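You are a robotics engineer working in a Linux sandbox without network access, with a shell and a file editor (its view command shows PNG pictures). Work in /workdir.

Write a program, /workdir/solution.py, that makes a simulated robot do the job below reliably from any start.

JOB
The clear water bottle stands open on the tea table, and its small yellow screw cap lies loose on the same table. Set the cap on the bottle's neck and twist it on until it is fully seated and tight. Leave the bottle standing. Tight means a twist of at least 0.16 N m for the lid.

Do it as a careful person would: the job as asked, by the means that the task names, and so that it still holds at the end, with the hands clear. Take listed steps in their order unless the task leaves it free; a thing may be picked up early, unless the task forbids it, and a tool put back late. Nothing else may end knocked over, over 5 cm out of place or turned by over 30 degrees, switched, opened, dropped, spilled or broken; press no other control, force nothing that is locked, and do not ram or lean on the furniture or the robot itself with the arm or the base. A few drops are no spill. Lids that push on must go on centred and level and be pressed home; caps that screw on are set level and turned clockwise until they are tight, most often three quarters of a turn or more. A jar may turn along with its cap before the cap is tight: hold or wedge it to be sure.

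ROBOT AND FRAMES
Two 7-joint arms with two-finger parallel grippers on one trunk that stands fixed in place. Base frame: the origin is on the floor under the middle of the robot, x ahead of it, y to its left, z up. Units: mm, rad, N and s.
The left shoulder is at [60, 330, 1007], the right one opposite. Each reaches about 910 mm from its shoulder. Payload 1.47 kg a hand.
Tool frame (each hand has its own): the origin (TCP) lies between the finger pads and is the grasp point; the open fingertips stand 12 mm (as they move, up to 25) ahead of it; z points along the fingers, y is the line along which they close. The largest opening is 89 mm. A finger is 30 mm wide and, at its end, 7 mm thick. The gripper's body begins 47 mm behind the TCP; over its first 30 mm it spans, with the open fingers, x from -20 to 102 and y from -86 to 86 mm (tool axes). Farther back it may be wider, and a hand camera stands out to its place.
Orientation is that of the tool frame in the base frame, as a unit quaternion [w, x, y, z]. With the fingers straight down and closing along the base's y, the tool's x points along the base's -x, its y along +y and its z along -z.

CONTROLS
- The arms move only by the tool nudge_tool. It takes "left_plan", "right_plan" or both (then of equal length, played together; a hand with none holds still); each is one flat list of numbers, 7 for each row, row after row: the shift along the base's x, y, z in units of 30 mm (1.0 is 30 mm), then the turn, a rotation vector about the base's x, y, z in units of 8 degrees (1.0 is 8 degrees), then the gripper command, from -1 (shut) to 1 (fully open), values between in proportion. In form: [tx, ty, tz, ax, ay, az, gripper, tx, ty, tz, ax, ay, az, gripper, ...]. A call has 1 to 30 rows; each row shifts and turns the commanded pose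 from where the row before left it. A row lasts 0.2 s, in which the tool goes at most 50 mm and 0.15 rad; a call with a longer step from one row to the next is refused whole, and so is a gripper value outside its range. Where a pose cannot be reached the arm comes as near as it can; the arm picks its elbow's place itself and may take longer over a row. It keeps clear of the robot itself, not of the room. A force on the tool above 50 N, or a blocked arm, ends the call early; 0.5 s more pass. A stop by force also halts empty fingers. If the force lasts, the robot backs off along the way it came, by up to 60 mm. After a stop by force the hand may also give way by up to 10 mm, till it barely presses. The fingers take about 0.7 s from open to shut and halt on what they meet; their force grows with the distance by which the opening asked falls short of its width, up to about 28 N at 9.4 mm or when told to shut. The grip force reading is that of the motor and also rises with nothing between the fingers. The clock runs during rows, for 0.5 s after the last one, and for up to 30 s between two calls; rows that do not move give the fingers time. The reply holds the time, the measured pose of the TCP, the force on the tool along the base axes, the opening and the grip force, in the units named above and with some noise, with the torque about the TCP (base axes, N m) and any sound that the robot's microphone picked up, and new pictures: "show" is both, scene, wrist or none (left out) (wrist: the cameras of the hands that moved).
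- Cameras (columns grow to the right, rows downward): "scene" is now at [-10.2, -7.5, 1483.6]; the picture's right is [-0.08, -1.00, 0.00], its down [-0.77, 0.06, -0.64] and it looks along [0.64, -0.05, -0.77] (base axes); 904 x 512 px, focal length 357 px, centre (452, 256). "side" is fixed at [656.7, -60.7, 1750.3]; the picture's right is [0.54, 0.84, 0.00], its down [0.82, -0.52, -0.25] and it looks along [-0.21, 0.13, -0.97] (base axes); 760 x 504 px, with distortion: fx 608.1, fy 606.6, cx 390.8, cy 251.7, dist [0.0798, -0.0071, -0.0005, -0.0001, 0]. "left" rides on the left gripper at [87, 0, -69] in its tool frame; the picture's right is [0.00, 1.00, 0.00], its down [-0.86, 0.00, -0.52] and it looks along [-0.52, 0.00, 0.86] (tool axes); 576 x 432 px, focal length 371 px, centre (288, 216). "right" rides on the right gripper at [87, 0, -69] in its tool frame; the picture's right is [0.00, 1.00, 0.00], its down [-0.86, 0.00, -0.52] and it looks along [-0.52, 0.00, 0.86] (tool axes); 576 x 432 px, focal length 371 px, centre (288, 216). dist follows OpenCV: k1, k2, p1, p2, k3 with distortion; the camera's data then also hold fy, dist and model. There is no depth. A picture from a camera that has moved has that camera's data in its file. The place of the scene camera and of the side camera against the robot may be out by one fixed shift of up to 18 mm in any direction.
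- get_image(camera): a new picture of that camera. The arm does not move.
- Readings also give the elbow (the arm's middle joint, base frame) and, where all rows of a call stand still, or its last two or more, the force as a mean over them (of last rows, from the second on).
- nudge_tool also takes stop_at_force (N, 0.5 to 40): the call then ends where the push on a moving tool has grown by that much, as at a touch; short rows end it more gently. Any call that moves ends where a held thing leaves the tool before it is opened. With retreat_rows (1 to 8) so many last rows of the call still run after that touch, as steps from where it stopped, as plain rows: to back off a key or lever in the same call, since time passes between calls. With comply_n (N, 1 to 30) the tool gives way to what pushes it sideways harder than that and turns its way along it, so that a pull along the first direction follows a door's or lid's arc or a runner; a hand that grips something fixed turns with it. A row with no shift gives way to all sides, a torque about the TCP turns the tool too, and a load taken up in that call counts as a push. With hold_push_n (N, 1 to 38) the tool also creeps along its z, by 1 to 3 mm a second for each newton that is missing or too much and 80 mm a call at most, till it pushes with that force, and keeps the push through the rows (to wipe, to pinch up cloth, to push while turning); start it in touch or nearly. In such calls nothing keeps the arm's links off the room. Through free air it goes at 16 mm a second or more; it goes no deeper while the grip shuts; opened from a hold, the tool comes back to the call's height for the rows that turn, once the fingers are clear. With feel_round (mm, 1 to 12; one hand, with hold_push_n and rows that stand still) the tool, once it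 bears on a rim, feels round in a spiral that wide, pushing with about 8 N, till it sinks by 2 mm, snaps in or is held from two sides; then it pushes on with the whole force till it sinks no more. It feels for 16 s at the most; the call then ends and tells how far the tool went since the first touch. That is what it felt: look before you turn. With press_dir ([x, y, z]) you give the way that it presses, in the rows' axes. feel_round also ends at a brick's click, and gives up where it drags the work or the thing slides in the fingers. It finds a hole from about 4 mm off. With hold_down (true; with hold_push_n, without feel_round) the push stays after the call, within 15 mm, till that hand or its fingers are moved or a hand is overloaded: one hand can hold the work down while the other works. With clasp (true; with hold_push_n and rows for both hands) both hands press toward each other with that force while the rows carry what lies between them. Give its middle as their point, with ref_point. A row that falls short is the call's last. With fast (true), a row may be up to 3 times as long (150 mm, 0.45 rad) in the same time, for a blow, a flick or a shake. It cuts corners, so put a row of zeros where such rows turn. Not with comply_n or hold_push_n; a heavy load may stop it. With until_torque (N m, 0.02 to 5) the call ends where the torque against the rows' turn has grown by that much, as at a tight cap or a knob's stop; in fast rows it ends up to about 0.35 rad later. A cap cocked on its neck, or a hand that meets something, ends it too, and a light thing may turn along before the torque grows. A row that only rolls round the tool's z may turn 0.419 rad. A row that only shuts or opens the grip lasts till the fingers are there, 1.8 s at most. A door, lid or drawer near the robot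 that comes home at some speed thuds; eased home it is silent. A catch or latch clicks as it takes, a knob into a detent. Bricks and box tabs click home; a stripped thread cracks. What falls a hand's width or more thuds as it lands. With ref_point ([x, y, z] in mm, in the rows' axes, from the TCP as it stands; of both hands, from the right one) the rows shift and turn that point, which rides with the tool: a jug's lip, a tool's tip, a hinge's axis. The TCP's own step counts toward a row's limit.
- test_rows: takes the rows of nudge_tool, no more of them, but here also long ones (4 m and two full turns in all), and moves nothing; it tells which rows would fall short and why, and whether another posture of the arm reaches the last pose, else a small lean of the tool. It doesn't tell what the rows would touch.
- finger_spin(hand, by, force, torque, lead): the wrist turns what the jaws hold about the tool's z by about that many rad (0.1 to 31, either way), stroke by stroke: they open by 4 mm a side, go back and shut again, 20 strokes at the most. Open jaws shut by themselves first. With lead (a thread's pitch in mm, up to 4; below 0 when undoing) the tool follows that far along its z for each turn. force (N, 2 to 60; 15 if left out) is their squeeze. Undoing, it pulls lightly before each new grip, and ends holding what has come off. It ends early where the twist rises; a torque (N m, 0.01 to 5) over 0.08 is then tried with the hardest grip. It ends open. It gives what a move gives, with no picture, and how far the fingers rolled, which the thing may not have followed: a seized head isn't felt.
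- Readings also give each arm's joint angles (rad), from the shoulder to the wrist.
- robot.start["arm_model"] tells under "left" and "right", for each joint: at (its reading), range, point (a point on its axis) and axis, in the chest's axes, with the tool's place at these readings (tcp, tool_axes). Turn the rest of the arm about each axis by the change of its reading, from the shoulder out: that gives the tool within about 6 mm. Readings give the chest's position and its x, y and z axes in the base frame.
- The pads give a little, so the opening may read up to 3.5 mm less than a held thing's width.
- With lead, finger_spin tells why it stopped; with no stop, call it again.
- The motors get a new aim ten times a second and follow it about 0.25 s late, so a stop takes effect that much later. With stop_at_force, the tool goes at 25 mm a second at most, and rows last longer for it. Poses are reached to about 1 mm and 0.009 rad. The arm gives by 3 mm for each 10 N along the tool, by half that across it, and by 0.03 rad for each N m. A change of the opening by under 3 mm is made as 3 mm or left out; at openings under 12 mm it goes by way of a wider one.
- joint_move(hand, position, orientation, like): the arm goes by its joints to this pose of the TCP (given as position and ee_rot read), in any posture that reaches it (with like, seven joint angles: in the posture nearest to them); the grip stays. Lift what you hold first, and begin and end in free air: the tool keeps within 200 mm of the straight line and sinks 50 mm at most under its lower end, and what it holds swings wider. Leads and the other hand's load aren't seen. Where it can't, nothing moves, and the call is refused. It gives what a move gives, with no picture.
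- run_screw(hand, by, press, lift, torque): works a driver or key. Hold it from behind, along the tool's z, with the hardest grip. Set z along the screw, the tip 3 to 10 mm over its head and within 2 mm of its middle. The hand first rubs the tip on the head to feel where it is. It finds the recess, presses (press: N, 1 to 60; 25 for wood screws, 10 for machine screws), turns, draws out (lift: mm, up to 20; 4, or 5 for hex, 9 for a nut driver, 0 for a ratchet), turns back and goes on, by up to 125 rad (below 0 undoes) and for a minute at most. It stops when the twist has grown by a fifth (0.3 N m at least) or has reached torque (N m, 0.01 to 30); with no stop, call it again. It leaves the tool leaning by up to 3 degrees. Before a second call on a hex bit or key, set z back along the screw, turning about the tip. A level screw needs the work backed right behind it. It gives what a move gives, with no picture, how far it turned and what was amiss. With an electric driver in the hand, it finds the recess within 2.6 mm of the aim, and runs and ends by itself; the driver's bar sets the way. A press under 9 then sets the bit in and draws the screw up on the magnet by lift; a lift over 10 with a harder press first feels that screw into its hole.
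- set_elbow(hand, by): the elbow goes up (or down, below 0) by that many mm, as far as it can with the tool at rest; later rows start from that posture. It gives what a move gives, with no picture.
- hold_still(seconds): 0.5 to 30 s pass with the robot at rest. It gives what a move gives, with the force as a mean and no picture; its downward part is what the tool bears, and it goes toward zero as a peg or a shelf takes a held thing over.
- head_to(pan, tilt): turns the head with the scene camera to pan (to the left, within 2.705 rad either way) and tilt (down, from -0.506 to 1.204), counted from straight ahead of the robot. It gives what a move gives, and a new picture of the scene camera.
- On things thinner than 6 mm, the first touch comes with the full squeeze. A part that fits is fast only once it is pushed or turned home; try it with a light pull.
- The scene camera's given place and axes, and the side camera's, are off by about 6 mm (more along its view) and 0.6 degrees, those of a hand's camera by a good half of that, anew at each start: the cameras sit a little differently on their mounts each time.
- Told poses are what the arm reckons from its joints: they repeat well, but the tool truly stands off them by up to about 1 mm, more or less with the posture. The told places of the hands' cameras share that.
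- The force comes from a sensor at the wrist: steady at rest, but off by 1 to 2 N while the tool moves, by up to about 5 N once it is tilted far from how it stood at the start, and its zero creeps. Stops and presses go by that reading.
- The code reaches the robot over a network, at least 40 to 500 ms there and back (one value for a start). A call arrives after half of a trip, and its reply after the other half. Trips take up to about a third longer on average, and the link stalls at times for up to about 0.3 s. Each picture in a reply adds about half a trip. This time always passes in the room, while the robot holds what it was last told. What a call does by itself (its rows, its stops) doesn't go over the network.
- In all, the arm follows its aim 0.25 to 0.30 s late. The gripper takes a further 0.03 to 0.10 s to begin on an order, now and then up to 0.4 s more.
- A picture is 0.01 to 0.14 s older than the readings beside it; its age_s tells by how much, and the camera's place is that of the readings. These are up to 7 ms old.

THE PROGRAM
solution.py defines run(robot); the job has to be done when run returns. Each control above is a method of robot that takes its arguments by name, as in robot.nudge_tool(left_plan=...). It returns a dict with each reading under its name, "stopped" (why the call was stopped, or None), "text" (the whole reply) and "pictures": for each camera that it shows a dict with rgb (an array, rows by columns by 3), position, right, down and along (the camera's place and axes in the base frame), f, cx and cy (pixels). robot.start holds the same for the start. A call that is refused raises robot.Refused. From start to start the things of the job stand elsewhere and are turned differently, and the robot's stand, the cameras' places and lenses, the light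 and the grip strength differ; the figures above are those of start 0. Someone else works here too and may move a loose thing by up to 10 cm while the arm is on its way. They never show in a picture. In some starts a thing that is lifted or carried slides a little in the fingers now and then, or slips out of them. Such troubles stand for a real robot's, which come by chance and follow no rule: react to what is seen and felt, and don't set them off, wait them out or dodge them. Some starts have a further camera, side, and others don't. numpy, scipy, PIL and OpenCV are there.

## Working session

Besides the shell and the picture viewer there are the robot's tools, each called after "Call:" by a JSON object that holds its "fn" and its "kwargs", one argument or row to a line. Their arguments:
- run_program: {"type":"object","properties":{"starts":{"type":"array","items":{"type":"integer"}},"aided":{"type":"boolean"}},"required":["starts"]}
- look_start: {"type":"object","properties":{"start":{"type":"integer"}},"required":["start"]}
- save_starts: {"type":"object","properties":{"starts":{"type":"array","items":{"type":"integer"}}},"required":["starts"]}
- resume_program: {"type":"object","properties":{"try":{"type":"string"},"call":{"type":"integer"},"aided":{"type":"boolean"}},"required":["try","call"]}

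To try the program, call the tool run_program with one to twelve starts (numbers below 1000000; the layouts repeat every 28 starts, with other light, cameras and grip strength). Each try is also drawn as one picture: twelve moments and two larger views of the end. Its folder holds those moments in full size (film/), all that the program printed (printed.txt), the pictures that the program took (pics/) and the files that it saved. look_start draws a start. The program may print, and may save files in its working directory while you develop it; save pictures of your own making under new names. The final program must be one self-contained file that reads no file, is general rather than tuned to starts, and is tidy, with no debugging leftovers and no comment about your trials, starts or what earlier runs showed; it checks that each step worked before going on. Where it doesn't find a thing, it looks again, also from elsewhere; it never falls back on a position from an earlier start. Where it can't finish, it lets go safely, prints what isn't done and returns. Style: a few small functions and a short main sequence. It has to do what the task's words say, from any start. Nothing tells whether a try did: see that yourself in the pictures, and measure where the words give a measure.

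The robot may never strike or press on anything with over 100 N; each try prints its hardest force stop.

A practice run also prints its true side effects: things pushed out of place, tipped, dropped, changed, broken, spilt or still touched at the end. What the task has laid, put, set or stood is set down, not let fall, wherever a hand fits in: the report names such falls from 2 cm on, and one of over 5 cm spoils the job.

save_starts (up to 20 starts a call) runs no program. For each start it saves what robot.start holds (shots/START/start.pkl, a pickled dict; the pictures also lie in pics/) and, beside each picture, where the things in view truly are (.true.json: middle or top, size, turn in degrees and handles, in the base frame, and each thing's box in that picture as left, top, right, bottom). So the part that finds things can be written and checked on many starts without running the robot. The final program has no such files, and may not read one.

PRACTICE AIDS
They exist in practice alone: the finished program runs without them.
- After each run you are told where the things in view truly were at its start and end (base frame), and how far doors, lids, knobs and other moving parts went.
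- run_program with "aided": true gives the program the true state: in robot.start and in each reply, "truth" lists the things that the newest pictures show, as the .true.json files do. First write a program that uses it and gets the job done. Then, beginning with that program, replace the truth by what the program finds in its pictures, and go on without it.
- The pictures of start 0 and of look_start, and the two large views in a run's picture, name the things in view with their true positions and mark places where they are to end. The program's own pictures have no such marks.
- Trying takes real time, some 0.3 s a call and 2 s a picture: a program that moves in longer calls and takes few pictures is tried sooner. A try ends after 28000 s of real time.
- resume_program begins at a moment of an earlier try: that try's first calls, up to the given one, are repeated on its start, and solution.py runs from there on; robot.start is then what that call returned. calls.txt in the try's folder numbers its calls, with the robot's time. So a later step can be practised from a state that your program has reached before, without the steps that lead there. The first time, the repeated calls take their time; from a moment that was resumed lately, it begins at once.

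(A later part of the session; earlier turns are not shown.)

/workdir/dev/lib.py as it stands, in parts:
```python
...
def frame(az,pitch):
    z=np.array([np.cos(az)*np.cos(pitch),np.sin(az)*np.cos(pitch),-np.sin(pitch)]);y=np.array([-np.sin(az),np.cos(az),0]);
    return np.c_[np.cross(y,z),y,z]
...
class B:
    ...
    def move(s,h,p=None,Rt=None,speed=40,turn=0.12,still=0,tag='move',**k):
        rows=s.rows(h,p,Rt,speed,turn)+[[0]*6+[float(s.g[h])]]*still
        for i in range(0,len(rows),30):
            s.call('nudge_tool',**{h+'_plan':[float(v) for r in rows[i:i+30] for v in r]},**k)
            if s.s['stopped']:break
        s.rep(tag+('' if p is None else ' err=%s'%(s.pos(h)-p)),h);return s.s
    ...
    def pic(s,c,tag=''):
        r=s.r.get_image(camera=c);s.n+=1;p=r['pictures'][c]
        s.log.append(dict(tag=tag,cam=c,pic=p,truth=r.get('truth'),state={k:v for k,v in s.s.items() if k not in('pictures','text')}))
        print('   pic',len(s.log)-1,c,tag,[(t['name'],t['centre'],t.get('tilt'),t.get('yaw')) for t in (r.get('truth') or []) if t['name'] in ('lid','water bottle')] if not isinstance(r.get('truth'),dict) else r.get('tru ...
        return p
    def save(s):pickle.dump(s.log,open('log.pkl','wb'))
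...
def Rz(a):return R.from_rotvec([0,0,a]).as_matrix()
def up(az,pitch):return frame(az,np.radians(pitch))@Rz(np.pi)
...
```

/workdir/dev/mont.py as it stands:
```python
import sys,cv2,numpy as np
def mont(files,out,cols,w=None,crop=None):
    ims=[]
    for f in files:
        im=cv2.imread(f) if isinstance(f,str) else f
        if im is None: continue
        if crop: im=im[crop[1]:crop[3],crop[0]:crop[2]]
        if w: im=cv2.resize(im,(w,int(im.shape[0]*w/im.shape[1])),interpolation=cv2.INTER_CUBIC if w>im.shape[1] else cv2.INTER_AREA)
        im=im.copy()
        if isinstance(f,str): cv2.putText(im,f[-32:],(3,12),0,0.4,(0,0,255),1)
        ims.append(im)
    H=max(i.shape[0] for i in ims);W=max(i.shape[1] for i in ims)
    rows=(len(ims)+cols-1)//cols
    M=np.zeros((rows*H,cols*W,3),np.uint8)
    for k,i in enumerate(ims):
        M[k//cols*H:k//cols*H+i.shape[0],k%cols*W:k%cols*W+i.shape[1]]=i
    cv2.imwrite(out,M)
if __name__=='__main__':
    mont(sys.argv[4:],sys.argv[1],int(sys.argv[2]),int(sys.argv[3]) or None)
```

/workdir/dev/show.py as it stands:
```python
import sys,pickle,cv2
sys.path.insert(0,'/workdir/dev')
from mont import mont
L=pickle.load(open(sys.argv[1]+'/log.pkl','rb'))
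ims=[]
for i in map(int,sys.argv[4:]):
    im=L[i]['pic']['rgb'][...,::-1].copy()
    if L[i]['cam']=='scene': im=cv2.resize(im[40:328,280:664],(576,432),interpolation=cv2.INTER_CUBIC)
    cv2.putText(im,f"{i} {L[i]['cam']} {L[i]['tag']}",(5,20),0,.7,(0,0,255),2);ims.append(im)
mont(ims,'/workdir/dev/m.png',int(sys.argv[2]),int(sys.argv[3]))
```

```bash
cd /workdir; head -22 runs/009_start28/printed.txt | sed 's/water bottle/B/g; s/stop=None//; s/z=\[[^]]*\]//; s/err=\[[^]]*\]//' | cut -c1-170;  python3 dev/show.py runs/009_start28 3 480 0 1 2 3 4 5
```

```text
[1] t=89.5 grip 50 left p=[606.0, 120.4, 1032.1]  F=[0.2, 0.2, -0.1] T=[-0.03, 0.03, 0.0] w=49.6 ff=0.0 q=[0.956, 0.492, -0.817, 1.351, 0.351, 1.443, -2.386] 
   pic 0 left  [('B', [605.0, 120.0, 907.0], 0, -68.0), ('lid', [605.0, 120.0, 1013.0], 0, 23.0)]
[3] t=93.0 move  left p=[604.5, 120.2, 1032.1]  F=[0.0, 0.8, -0.4] T=[-0.11, 0.0, 0.0] w=49.6 ff=0.1 q=[1.096, 0.583, -1.059, 1.347, 0.499, 1.487, -1.059] 
   pic 1 left  [('B', [605.0, 120.0, 907.0], 0, -68.0), ('lid', [605.0, 120.0, 1013.0], 0, 23.0)]
[5] t=96.6 move  left p=[604.9, 119.5, 1032.5]  F=[0.1, 0.1, -0.5] T=[-0.03, 0.02, 0.01] w=49.6 ff=0.1 q=[1.19, 0.735, -1.312, 1.33, 0.705, 1.574, 0.424] 
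   pic 2 left  [('B', [605.0, 120.0, 907.0], 0, -68.0), ('lid', [605.0, 120.0, 1013.0], 0, 23.0)]
[7] t=100.3 move  left p=[605.1, 119.9, 1031.9]  F=[0.0, 0.7, -0.1] T=[-0.1, 0.01, 0.0] w=49.6 ff=0.0 q=[1.215, 0.899, -1.524, 1.306, 0.909, 1.693, 1.937] 
   pic 3 left  [('B', [605.0, 120.0, 907.0], 0, -68.0), ('lid', [605.0, 120.0, 1013.0], 0, 23.0)]
[9] t=102.7 grip 0 left p=[605.1, 119.8, 1031.9]  F=[0.0, 0.5, 0.0] T=[-0.09, -0.01, 0.03] w=31.1 ff=28.0 q=[1.213, 0.899, -1.524, 1.306, 0.909, 1.693, 1.936] 
   pic 4 left  [('B', [605.0, 120.0, 907.0], 0, -68.0), ('lid', [605.0, 120.0, 1013.0], 0, 22.0)]
20 [605.2, 120.1, 1031.7] 1.604 L 0.03 [0.8, 0.0, -0.1] R 0.19 [] []
40 [605.0, 119.9, 1031.5] 1.271 L -0.02 [2.0, 0.1, -0.1] R 0.22 [([605.0, 120.0, 907.0], -68.0), ([605.0, 120.0, 1013.0], -18.0)] []
60 [605.3, 120.0, 1031.4] 0.944 L 0.04 [1.1, -1.3, -0.1] R 0.18 [] []
80 [604.8, 119.5, 1031.2] 0.616 L 0.02 [1.3, -0.3, -0.3] R 0.22 [([605.0, 120.0, 907.0], -68.0), ([605.0, 120.0, 1012.0], -58.0)] []
100 [605.2, 120.0, 1030.8] 0.279 L 0.0 [0.9, -1.9, 0.1] R 0.23 [] []
120 [605.2, 120.1, 1030.5] -0.042 L 0.02 [0.9, -1.6, 0.0] R 0.2 [([605.0, 121.0, 907.0], -68.0), ([605.0, 120.0, 1012.0], -99.0)] []
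140 [605.1, 119.8, 1030.4] -0.363 L 0.01 [0.2, -1.9, 0.0] R 0.22 [] []
160 [605.0, 119.6, 1031.0] -0.682 L 0.04 [-0.3, -0.9, -1.9] R 0.2 [([605.0, 121.0, 908.0], -68.0), ([604.0, 120.0, 1013.0], -140.0)] []
180 [604.5, 120.1, 1031.5] -1.012 L 0.04 [0.5, -0.8, -2.9] R 0.18 [] []
200 [604.9, 120.4, 1031.6] -1.328 L 0.04 [-0.7, -0.9, -3.0] R 0.19 [([606.0, 121.0, 908.0], -68.0), ([605.0, 121.0, 1012.0], 180.0)] []
208 [604.8, 120.2, 1031.6] -1.471 L 0.04 [-0.3, -0.1, -3.7] R 0.19 [] []
216 [605.0, 120.2, 1031.4] -1.597 L 0.04 [-0.6, -0.2, -3.1] R 0.18 [([606.0, 120.0, 908.0], -68.0), ([605.0, 121.0, 1012.0], 162.0)] []
```

View /workdir/dev/m.png

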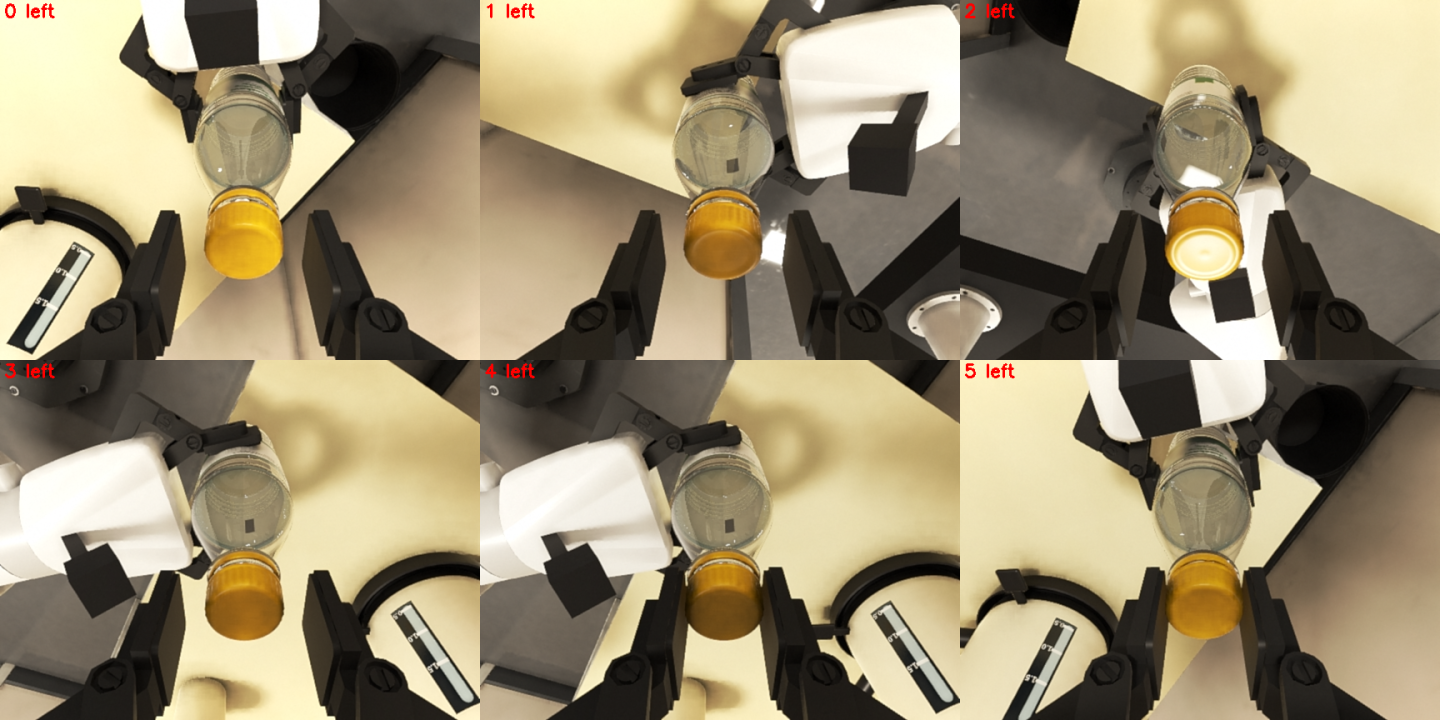

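```bash
cd /workdir && ls && ls runs && cat dev/lib.py && cat dev/vis.py && cat dev/kin.py && cat solution.py
```

```text
dev
pics
runs
shots
solution.py
start0
003_start0
004_start0
005_start0
006_start0
007_start0
008_start28
009_start28
import numpy as np,cv2,pickle
from scipy.spatial.transform import Rotation as R
np.set_printoptions(precision=2,suppress=True,linewidth=200)
SH={'left':np.array([60,330.]),'right':np.array([60,-330.])}
def frame(az,pitch):
    z=np.array([np.cos(az)*np.cos(pitch),np.sin(az)*np.cos(pitch),-np.sin(pitch)]);y=np.array([-np.sin(az),np.cos(az),0]);
    return np.c_[np.cross(y,z),y,z]
def bearing(h,p): d=np.array(p[:2])-SH[h];return np.arctan2(d[1],d[0])
class B:
    def __init__(s,robot):
        s.r=robot;s.s=robot.start;s.g={h:np.clip(s.s[h+'_gripper_width']/44.5-1,-1,1) if s.s[h+'_finger_force']<5 else -1 for h in SH};s.n=0;s.log=[]
    def pos(s,h):return np.array(s.s[h+'_position'],float)
    def rot(s,h):
        w,x,y,z=s.s[h+'_ee_rot'];return R.from_quat([x,y,z,w]).as_matrix()
    def rep(s,tag,h):
        r=s.s;print(f"[{s.n}] t={r['time_s']:.1f} {tag} {h} p={r[h+'_position']} z={s.rot(h)[:,2]} F={r[h+'_contact_force']} T={r[h+'_ft_torque']} w={r[h+'_gripper_width']} ff={r[h+'_finger_force']} q={r[h+'_joint angles']} stop={r['stopped']}")
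        known=('time_s','left_','right_','chest','head pan')
        x=[l for l in r['text'].split('\n') if not l.startswith(known) and 'allow a turn' not in l and l!=r['stopped']]
        if x:print('    ',' | '.join(x)[:500])
    def call(s,name,**k):
        s.s=getattr(s.r,name)(**k);s.n+=1;return s.s
    def rows(s,h,p=None,Rt=None,speed=40,turn=0.12,n=None):
        d=np.zeros(3) if p is None else np.array(p)-s.pos(h)
        w=np.zeros(3) if Rt is None else R.from_matrix(Rt@s.rot(h).T).as_rotvec()
        n=n or max(1,int(np.ceil(max(np.linalg.norm(d)/speed,np.linalg.norm(w)/turn))))
        return [list(d/n/30)+list(np.degrees(w)/n/8)+[float(s.g[h])]]*n
    def move(s,h,p=None,Rt=None,speed=40,turn=0.12,still=0,tag='move',**k):
        rows=s.rows(h,p,Rt,speed,turn)+[[0]*6+[float(s.g[h])]]*still
        for i in range(0,len(rows),30):
            s.call('nudge_tool',**{h+'_plan':[float(v) for r in rows[i:i+30] for v in r]},**k)
            if s.s['stopped']:break
        s.rep(tag+('' if p is None else ' err=%s'%(s.pos(h)-p)),h);return s.s
    def grip(s,h,w,still=3):
        s.g[h]=float(np.clip(w/44.5-1,-1,1));s.move(h,still=still,tag='grip %s'%w)
    def pic(s,c,tag=''):
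        r=s.r.get_image(camera=c);s.n+=1;p=r['pictures'][c]
        s.log.append(dict(tag=tag,cam=c,pic=p,truth=r.get('truth'),state={k:v for k,v in s.s.items() if k not in('pictures','text')}))
        print('   pic',len(s.log)-1,c,tag,[(t['name'],t['centre'],t.get('tilt'),t.get('yaw')) for t in (r.get('truth') or []) if t['name'] in ('lid','water bottle')] if not isinstance(r.get('truth'),dict) else r.get('truth'))
        return p
    def save(s):pickle.dump(s.log,open('log.pkl','wb'))
def ray(p,u,v):return p['along']+p['right']*(u-p['cx'])/p['f']+p['down']*(v-p['cy'])/p['f']
def onz(p,u,v,z):
    d=ray(p,u,v);return p['position']+d*(z-p['position'][2])/d[2]
def Rz(a):return R.from_rotvec([0,0,a]).as_matrix()
def up(az,pitch):return frame(az,np.radians(pitch))@Rz(np.pi)
def dirv(az,pitch=0):return frame(az,np.radians(pitch))[:,2]
import numpy as np,cv2
from scipy.optimize import least_squares
from scipy.spatial.transform import Rotation as R
def project(p,P):
    d=np.asarray(P,float)-p['position'];w=d@p['along']
    return np.stack([p['cx']+p['f']*(d@p['right'])/w,p['cy']+p['f']*(d@p['down'])/w],-1)
def yel(rgb):
    r,g,b=cv2.split(cv2.GaussianBlur(rgb.astype('f'),(0,0),0.6))
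    return (np.minimum(r,1.25*g)-b)/(r+25)*(g<1.1*r)
A=np.linspace(0,2*np.pi,90,endpoint=False)
def lathe(prof):return np.array([[r*np.cos(a),r*np.sin(a),z] for r,z in prof for a in A])
def blobs(p,thr=0.5,up=3):
    y=cv2.resize(yel(p['rgb']),None,fx=up,fy=up,interpolation=cv2.INTER_LINEAR)
    cs,_=cv2.findContours((y>thr).astype('uint8'),cv2.RETR_EXTERNAL,cv2.CHAIN_APPROX_NONE)
    return [(c[:,0]+.5)/up-.5 for c in cs if cv2.contourArea(c)>8*up*up]
def nearest(p,P,thr=0.5):
    u=project(p,P);return min(blobs(p,thr),key=lambda c:np.linalg.norm(c.mean(0)-u)-0.3*np.ptp(c[:,0]))
def resid(p,c,pts,centre,span):
    d=project(p,centre-[0,0,10])-project(p,centre);a=np.arctan2(d[1],d[0])+np.radians(np.linspace(-span,span,25))
    n=np.array([np.cos(a),np.sin(a)])
    return (project(p,pts)@n).max(0)-(c@n).max(0)
import pickle,numpy as np
from scipy.spatial.transform import Rotation as R
from scipy.optimize import least_squares
S=pickle.load(open('/workdir/shots/0/start.pkl','rb'))
def fk(h,q):
    m=S['arm_model'][h];Rm=np.eye(3);t=np.zeros(3);pts=[]
    for a,p,ax,qi in zip(m['at'],m['point'],m['axis'],q):
        p=np.array(p);pts.append(Rm@p+t+[0,0,1007])
        r=R.from_rotvec(np.array(ax)/np.linalg.norm(ax)*(qi-a)).as_matrix()
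        t=Rm@(p-r@p)+t;Rm=Rm@r
    return Rm@m['tcp']+t+[0,0,1007],Rm@np.array(m['tool_axes']).T,pts
def ik(h,p,Rt,q0=None):
    m=S['arm_model'][h];rg=np.array(m['range']);q0=np.array(m['at'] if q0 is None else q0)
    def f(q):
        a,b,_=fk(h,q);return np.r_[a-p,200*R.from_matrix(b@Rt.T).as_rotvec(),0.3*(q-q0)]
    r=least_squares(f,np.clip(q0,rg[:,0]+1e-3,rg[:,1]-1e-3),bounds=(rg[:,0],rg[:,1]));return r.x,np.linalg.norm(r.fun[:6])
def frame(az,pitch):
    "z points towards azimuth az, pitch below horizontal; camera on the upper/near side"
    z=np.array([np.cos(az)*np.cos(pitch),np.sin(az)*np.cos(pitch),-np.sin(pitch)]);y=np.array([-np.sin(az),np.cos(az),0]);
    return np.c_[np.cross(y,z),y,z]
if __name__=='__main__':
    print(frame(0,np.pi/2).round(2),frame(0,0).round(2))
    for z in (806,900,1008,1040,1100):
      for tilt in (0,10,20):
        for d in range(560,900,10):
            az=-0.4
            q,e=ik('left',np.array([60+d*np.cos(az),330+d*np.sin(az),z]),frame(az,np.radians(90-tilt)))
            if e>1:break
        print(z,tilt,d-10,q.round(2))
import sys;sys.path.insert(0,'/workdir/dev')
from lib import *
from vis import *
def run(robot):
    b=B(robot)
    try: go(b,robot)
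    finally: b.save()
def go(b,robot):
    b.grip('left',50);b.pic('left')
    c=np.array([604.6,119.9,1032.5])
    for a in (2.0,3.6,5.2):
        b.move('left',c,frame(a,np.pi/2),turn=.14);b.pic('left')
    b.grip('left',0);b.pic('left')
    tot=0
    for i in range(30):
        st=20 if tot<200 else 8
        b.call('nudge_tool',left_plan=[0,0,-3*st/360/30/4,0,0,-st/8/4,-1]*4+[0,0,0,0,0,0,-1]*3);tot+=st
        s=b.s;tr=robot.get_image(camera='left')['truth'] if i%2 or tot>240 else []
        print(tot,s['left_position'],s['left_joint angles'][6],'L',s['left_ft_torque'][2],s['left_contact_force'],'R',s['right_ft_torque'][2],[(t['centre'],t['yaw']) for t in tr if t['name'] in('lid','water bottle')],[l for l in s['text'].split('\n') if 'sound' in l or 'heard' in l or 'short' in l])
        if abs(s['left_ft_torque'][2])>0.6 or s['left_joint angles'][6]<-2.95:break
    b.pic('left')
```

```bash
cd /workdir && cat dev/mont.py dev/show.py dev/lay.py; ls shots/0 shots/0/pics; cat shots/0/pics/*scene*.true.json | head -c 2500; nproc; free -g
```

```text
import sys,cv2,numpy as np
def mont(files,out,cols,w=None,crop=None):
    ims=[]
    for f in files:
        im=cv2.imread(f) if isinstance(f,str) else f
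        if im is None: continue
        if crop: im=im[crop[1]:crop[3],crop[0]:crop[2]]
        if w: im=cv2.resize(im,(w,int(im.shape[0]*w/im.shape[1])),interpolation=cv2.INTER_CUBIC if w>im.shape[1] else cv2.INTER_AREA)
        im=im.copy()
        if isinstance(f,str): cv2.putText(im,f[-32:],(3,12),0,0.4,(0,0,255),1)
        ims.append(im)
    H=max(i.shape[0] for i in ims);W=max(i.shape[1] for i in ims)
    rows=(len(ims)+cols-1)//cols
    M=np.zeros((rows*H,cols*W,3),np.uint8)
    for k,i in enumerate(ims):
        M[k//cols*H:k//cols*H+i.shape[0],k%cols*W:k%cols*W+i.shape[1]]=i
    cv2.imwrite(out,M)
if __name__=='__main__':
    mont(sys.argv[4:],sys.argv[1],int(sys.argv[2]),int(sys.argv[3]) or None)
import sys,pickle,cv2
sys.path.insert(0,'/workdir/dev')
from mont import mont
L=pickle.load(open(sys.argv[1]+'/log.pkl','rb'))
ims=[]
for i in map(int,sys.argv[4:]):
    im=L[i]['pic']['rgb'][...,::-1].copy()
    if L[i]['cam']=='scene': im=cv2.resize(im[40:328,280:664],(576,432),interpolation=cv2.INTER_CUBIC)
    cv2.putText(im,f"{i} {L[i]['cam']} {L[i]['tag']}",(5,20),0,.7,(0,0,255),2);ims.append(im)
mont(ims,'/workdir/dev/m.png',int(sys.argv[2]),int(sys.argv[3]))
import pickle,json,numpy as np,cv2
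def ray(p,u,v):
    d=p['along']+p['right']*(u-p['cx'])/p['f']+p['down']*(v-p['cy'])/p['f'];return d
def onz(p,u,v,z):
    d=ray(p,u,v);return p['position']+d*(z-p['position'][2])/d[2]
def ortho(p,z,x0=450,x1=1150,y0=-900,y1=400,res=2):
    X,Y=np.meshgrid(np.arange(x1,x0,-res),np.arange(y1,y0,-res),indexing='ij')
    P=np.stack([X,Y,np.full(X.shape,z)],-1)-p['position']
    w=P@p['along'];u=p['cx']+p['f']*(P@p['right'])/w;v=p['cy']+p['f']*(P@p['down'])/w
    return cv2.remap(p['rgb'],u.astype('f'),v.astype('f'),cv2.INTER_LINEAR)
if __name__=='__main__':
  for i in range(28):
    s=pickle.load(open(f'shots/{i}/start.pkl','rb'))
    p=s['pictures']['scene']
    h=cv2.cvtColor(p['rgb'],cv2.COLOR_RGB2HSV)
    m=((h[...,1]>170)&(h[...,0]>10)&(h[...,0]<35)&(h[...,2]>80)).astype('uint8')
    n,l,st,c=cv2.connectedComponentsWithStats(m)
    b=json.load(open(f'shots/{i}/pics/000_scene.true.json'))['things'][0]['centre']
    for k in range(1,n):
        if 30<st[k,4]<250:
            q=onz(p,*c[k],807)
            if 400<q[0]<900 and abs(q[1])<300: print(i,q.round(),'dL %.0f'%np.hypot(q[0]-60,q[1]-330),'bottle',b[:2],'dR %.0f dL %.0f'%(np.hypot(b[0]-60,b[1]+330),np.hypot(b[0]-60,b[1]-330)),'cap-bottle %.0f'%np.hypot(*(q[:2]-b[:2])))
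shots/0:
pics
start.pkl

shots/0/pics:
000_left.json
000_left.png
000_left.true.json
000_right.json
000_right.png
000_right.true.json
000_scene.json
000_scene.png
000_scene.true.json
000_side.json
000_side.png
000_side.true.json
{"time_s": 0.0, "things": [{"name": "water bottle", "centre": [708.0, -49.0, 906.0], "size": [64.0, 64.0, 213.0], "yaw": -85.0, "tilt": 0, "foot_top_z": [800.0, 1013.0], "box": [431, 143, 457, 220]}]}2
               total        used        free      shared  buff/cache   available
Mem:               3           0           3           0           0           3
Swap:              0           0           0
```

```bash
cd /workdir && python3 -c "
import sys;sys.path.insert(0,'dev')
from mont import mont
mont(['shots/%d/pics/000_scene.png'%i for i in (0,2,5,7,12,19)],'dev/m.png',2,904)
" && python3 dev/lay.py; cat runs/008_start28/calls.txt | head -40
```

```text
0 [678.  55. 807.] dL 676 bottle [708.0, -49.0] dR 706 dL 751 cap-bottle 108
1 [735.  29. 807.] dL 739 bottle [668.0, -29.0] dR 678 dL 706 cap-bottle 89
2 [676.  -0. 807.] dL 699 bottle [625.0, 63.0] dR 688 dL 625 cap-bottle 81
3 [667.   7. 807.] dL 688 bottle [754.0, -188.0] dR 708 dL 866 cap-bottle 213
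4 [725.  53. 807.] dL 720 bottle [740.0, -127.0] dR 710 dL 819 cap-bottle 181
5 [573.  97. 807.] dL 564 bottle [814.0, -120.0] dR 783 dL 878 cap-bottle 324
6 [669.  63. 807.] dL 665 bottle [723.0, 121.0] dR 802 dL 695 cap-bottle 79
7 [682. 114. 807.] dL 659 bottle [628.0, -177.0] dR 588 dL 761 cap-bottle 296
8 [717.  55. 807.] dL 712 bottle [729.0, -60.0] dR 721 dL 774 cap-bottle 115
9 [684.  43. 807.] dL 687 bottle [667.0, -79.0] dR 657 dL 732 cap-bottle 123
10 [726.  53. 807.] dL 721 bottle [793.0, 22.0] dR 813 dL 795 cap-bottle 74
11 [726.  -1. 807.] dL 744 bottle [740.0, -201.0] dR 692 dL 863 cap-bottle 200
12 [725.  57. 807.] dL 719 bottle [887.0, -242.0] dR 832 dL 1006 cap-bottle 340
13 [728.  92. 807.] dL 709 bottle [759.0, -75.0] dR 744 dL 808 cap-bottle 170
14 [723.  51. 807.] dL 720 bottle [682.0, 123.0] dR 769 dL 656 cap-bottle 83
15 [714.  92. 807.] dL 696 bottle [676.0, -166.0] dR 637 dL 791 cap-bottle 261
16 [751. 104. 807.] dL 727 bottle [850.0, -34.0] dR 844 dL 870 cap-bottle 170
17 [753.   2. 807.] dL 767 bottle [740.0, -96.0] dR 719 dL 802 cap-bottle 99
18 [682. 101. 807.] dL 663 bottle [629.0, -205.0] dR 583 dL 781 cap-bottle 311
19 [781. 113. 807.] dL 753 bottle [744.0, -45.0] dR 741 dL 780 cap-bottle 162
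20 [721.  57. 807.] dL 715 bottle [716.0, 132.0] dR 802 dL 685 cap-bottle 75
21 [681.  53. 807.] dL 680 bottle [738.0, -158.0] dR 699 dL 835 cap-bottle 218
22 [726. -14. 807.] dL 750 bottle [793.0, -137.0] dR 758 dL 869 cap-bottle 140
23 [745.  44. 807.] dL 742 bottle [919.0, -250.0] dR 863 dL 1036 cap-bottle 342
24 [678.   3. 807.] dL 699 bottle [749.0, -117.0] dR 721 dL 821 cap-bottle 140
25 [674.  53. 807.] dL 673 bottle [812.0, -152.0] dR 773 dL 893 cap-bottle 248
26 [665.  45. 807.] dL 668 bottle [637.0, -188.0] dR 594 dL 775 cap-bottle 235
27 [712.   3. 807.] dL 729 bottle [871.0, -255.0] dR 814 dL 1000 cap-bottle 303
1 1.2 s nudge_tool
2 1.5 s get_image
3 5.0 s nudge_tool
4 8.4 s nudge_tool
5 10.7 s nudge_tool
6 10.9 s get_image
7 12.9 s nudge_tool
8 15.1 s nudge_tool
9 15.4 s get_image
10 18.1 s nudge_tool
11 20.1 s nudge_tool
12 20.3 s get_image
13 21.8 s nudge_tool
14 24.6 s nudge_tool
15 27.0 s nudge_tool
16 30.2 s nudge_tool
17 32.2 s nudge_tool
18 33.5 s nudge_tool
19 33.8 s get_image
20 36.1 s nudge_tool
21 36.4 s get_image
22 37.7 s nudge_tool
23 39.5 s nudge_tool
24 39.8 s get_image
25 42.8 s nudge_tool
26 43.0 s get_image
27 44.3 s nudge_tool
28 45.9 s nudge_tool
29 50.3 s nudge_tool
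30 52.7 s nudge_tool
31 54.5 s nudge_tool
32 56.8 s nudge_tool
33 58.8 s nudge_tool
34 62.0 s nudge_tool
35 65.6 s nudge_tool
36 65.9 s get_image
37 69.1 s nudge_tool
38 72.3 s nudge_tool
39 72.6 s get_image
40 74.0 s nudge_tool
```

View /workdir/dev/m.png

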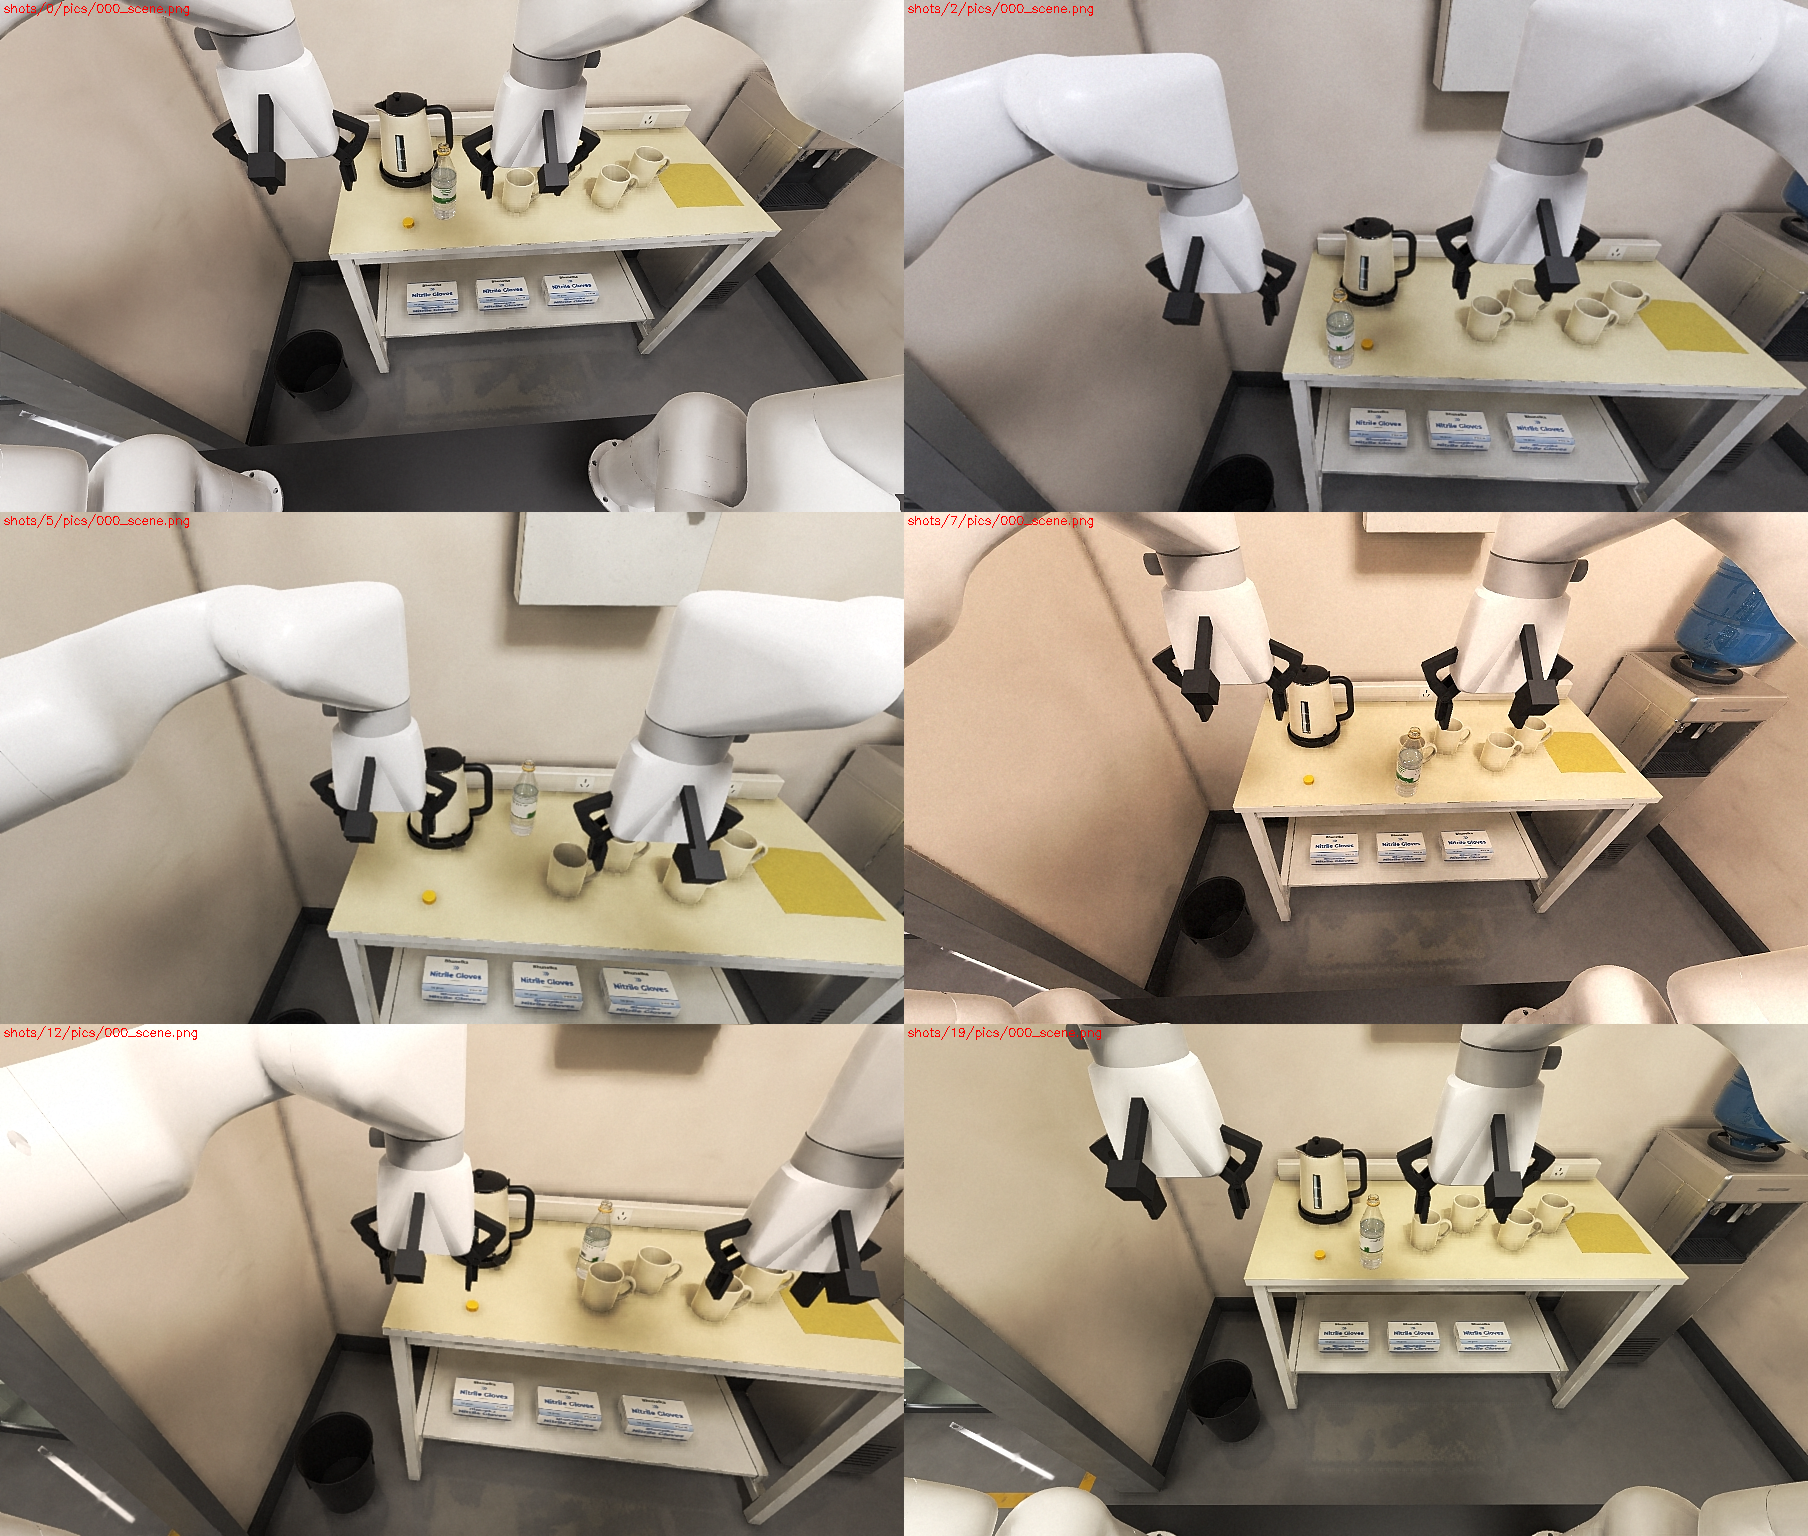

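```bash
cd /workdir && cat > solution.py <<'EOF'
import sys;sys.path.insert(0,'/workdir/dev')
from lib import *
def run(robot):
    b=B(robot)
    try: go(b,robot)
    finally: b.save()
def go(b,robot):
    b.move('left',np.array([400,150,1220.]),frame(0.1,np.pi/2),speed=48,turn=.14);b.pic('left','L1')
    b.move('right',np.array([450,-220,1200.]),frame(.26,np.pi/2)@Rz(1.7),speed=48,turn=.14)
    b.move('right',np.array([470,-170,1190.]),up(.26,60),speed=48,turn=.14)
    b.move('right',np.array([470,-170,1180.]),up(.26,17),speed=48,turn=.14);b.pic('right','R1')
    b.move('right',np.array([640,-170,1200.]),up(.26,50),speed=48,turn=.14);b.pic('right','R2')
    b.move('right',np.array([640,-200,1200.]),up(.26,30),speed=48,turn=.14)
    b.move('right',np.array([470,-200,1180.]),up(.26,17),speed=48,turn=.14)
    b.move('left',np.array([580,130,1200.]),frame(0.2,np.pi/2),speed=48,turn=.14);b.pic('left','L2')
EOF
```

```text
(no output)
```

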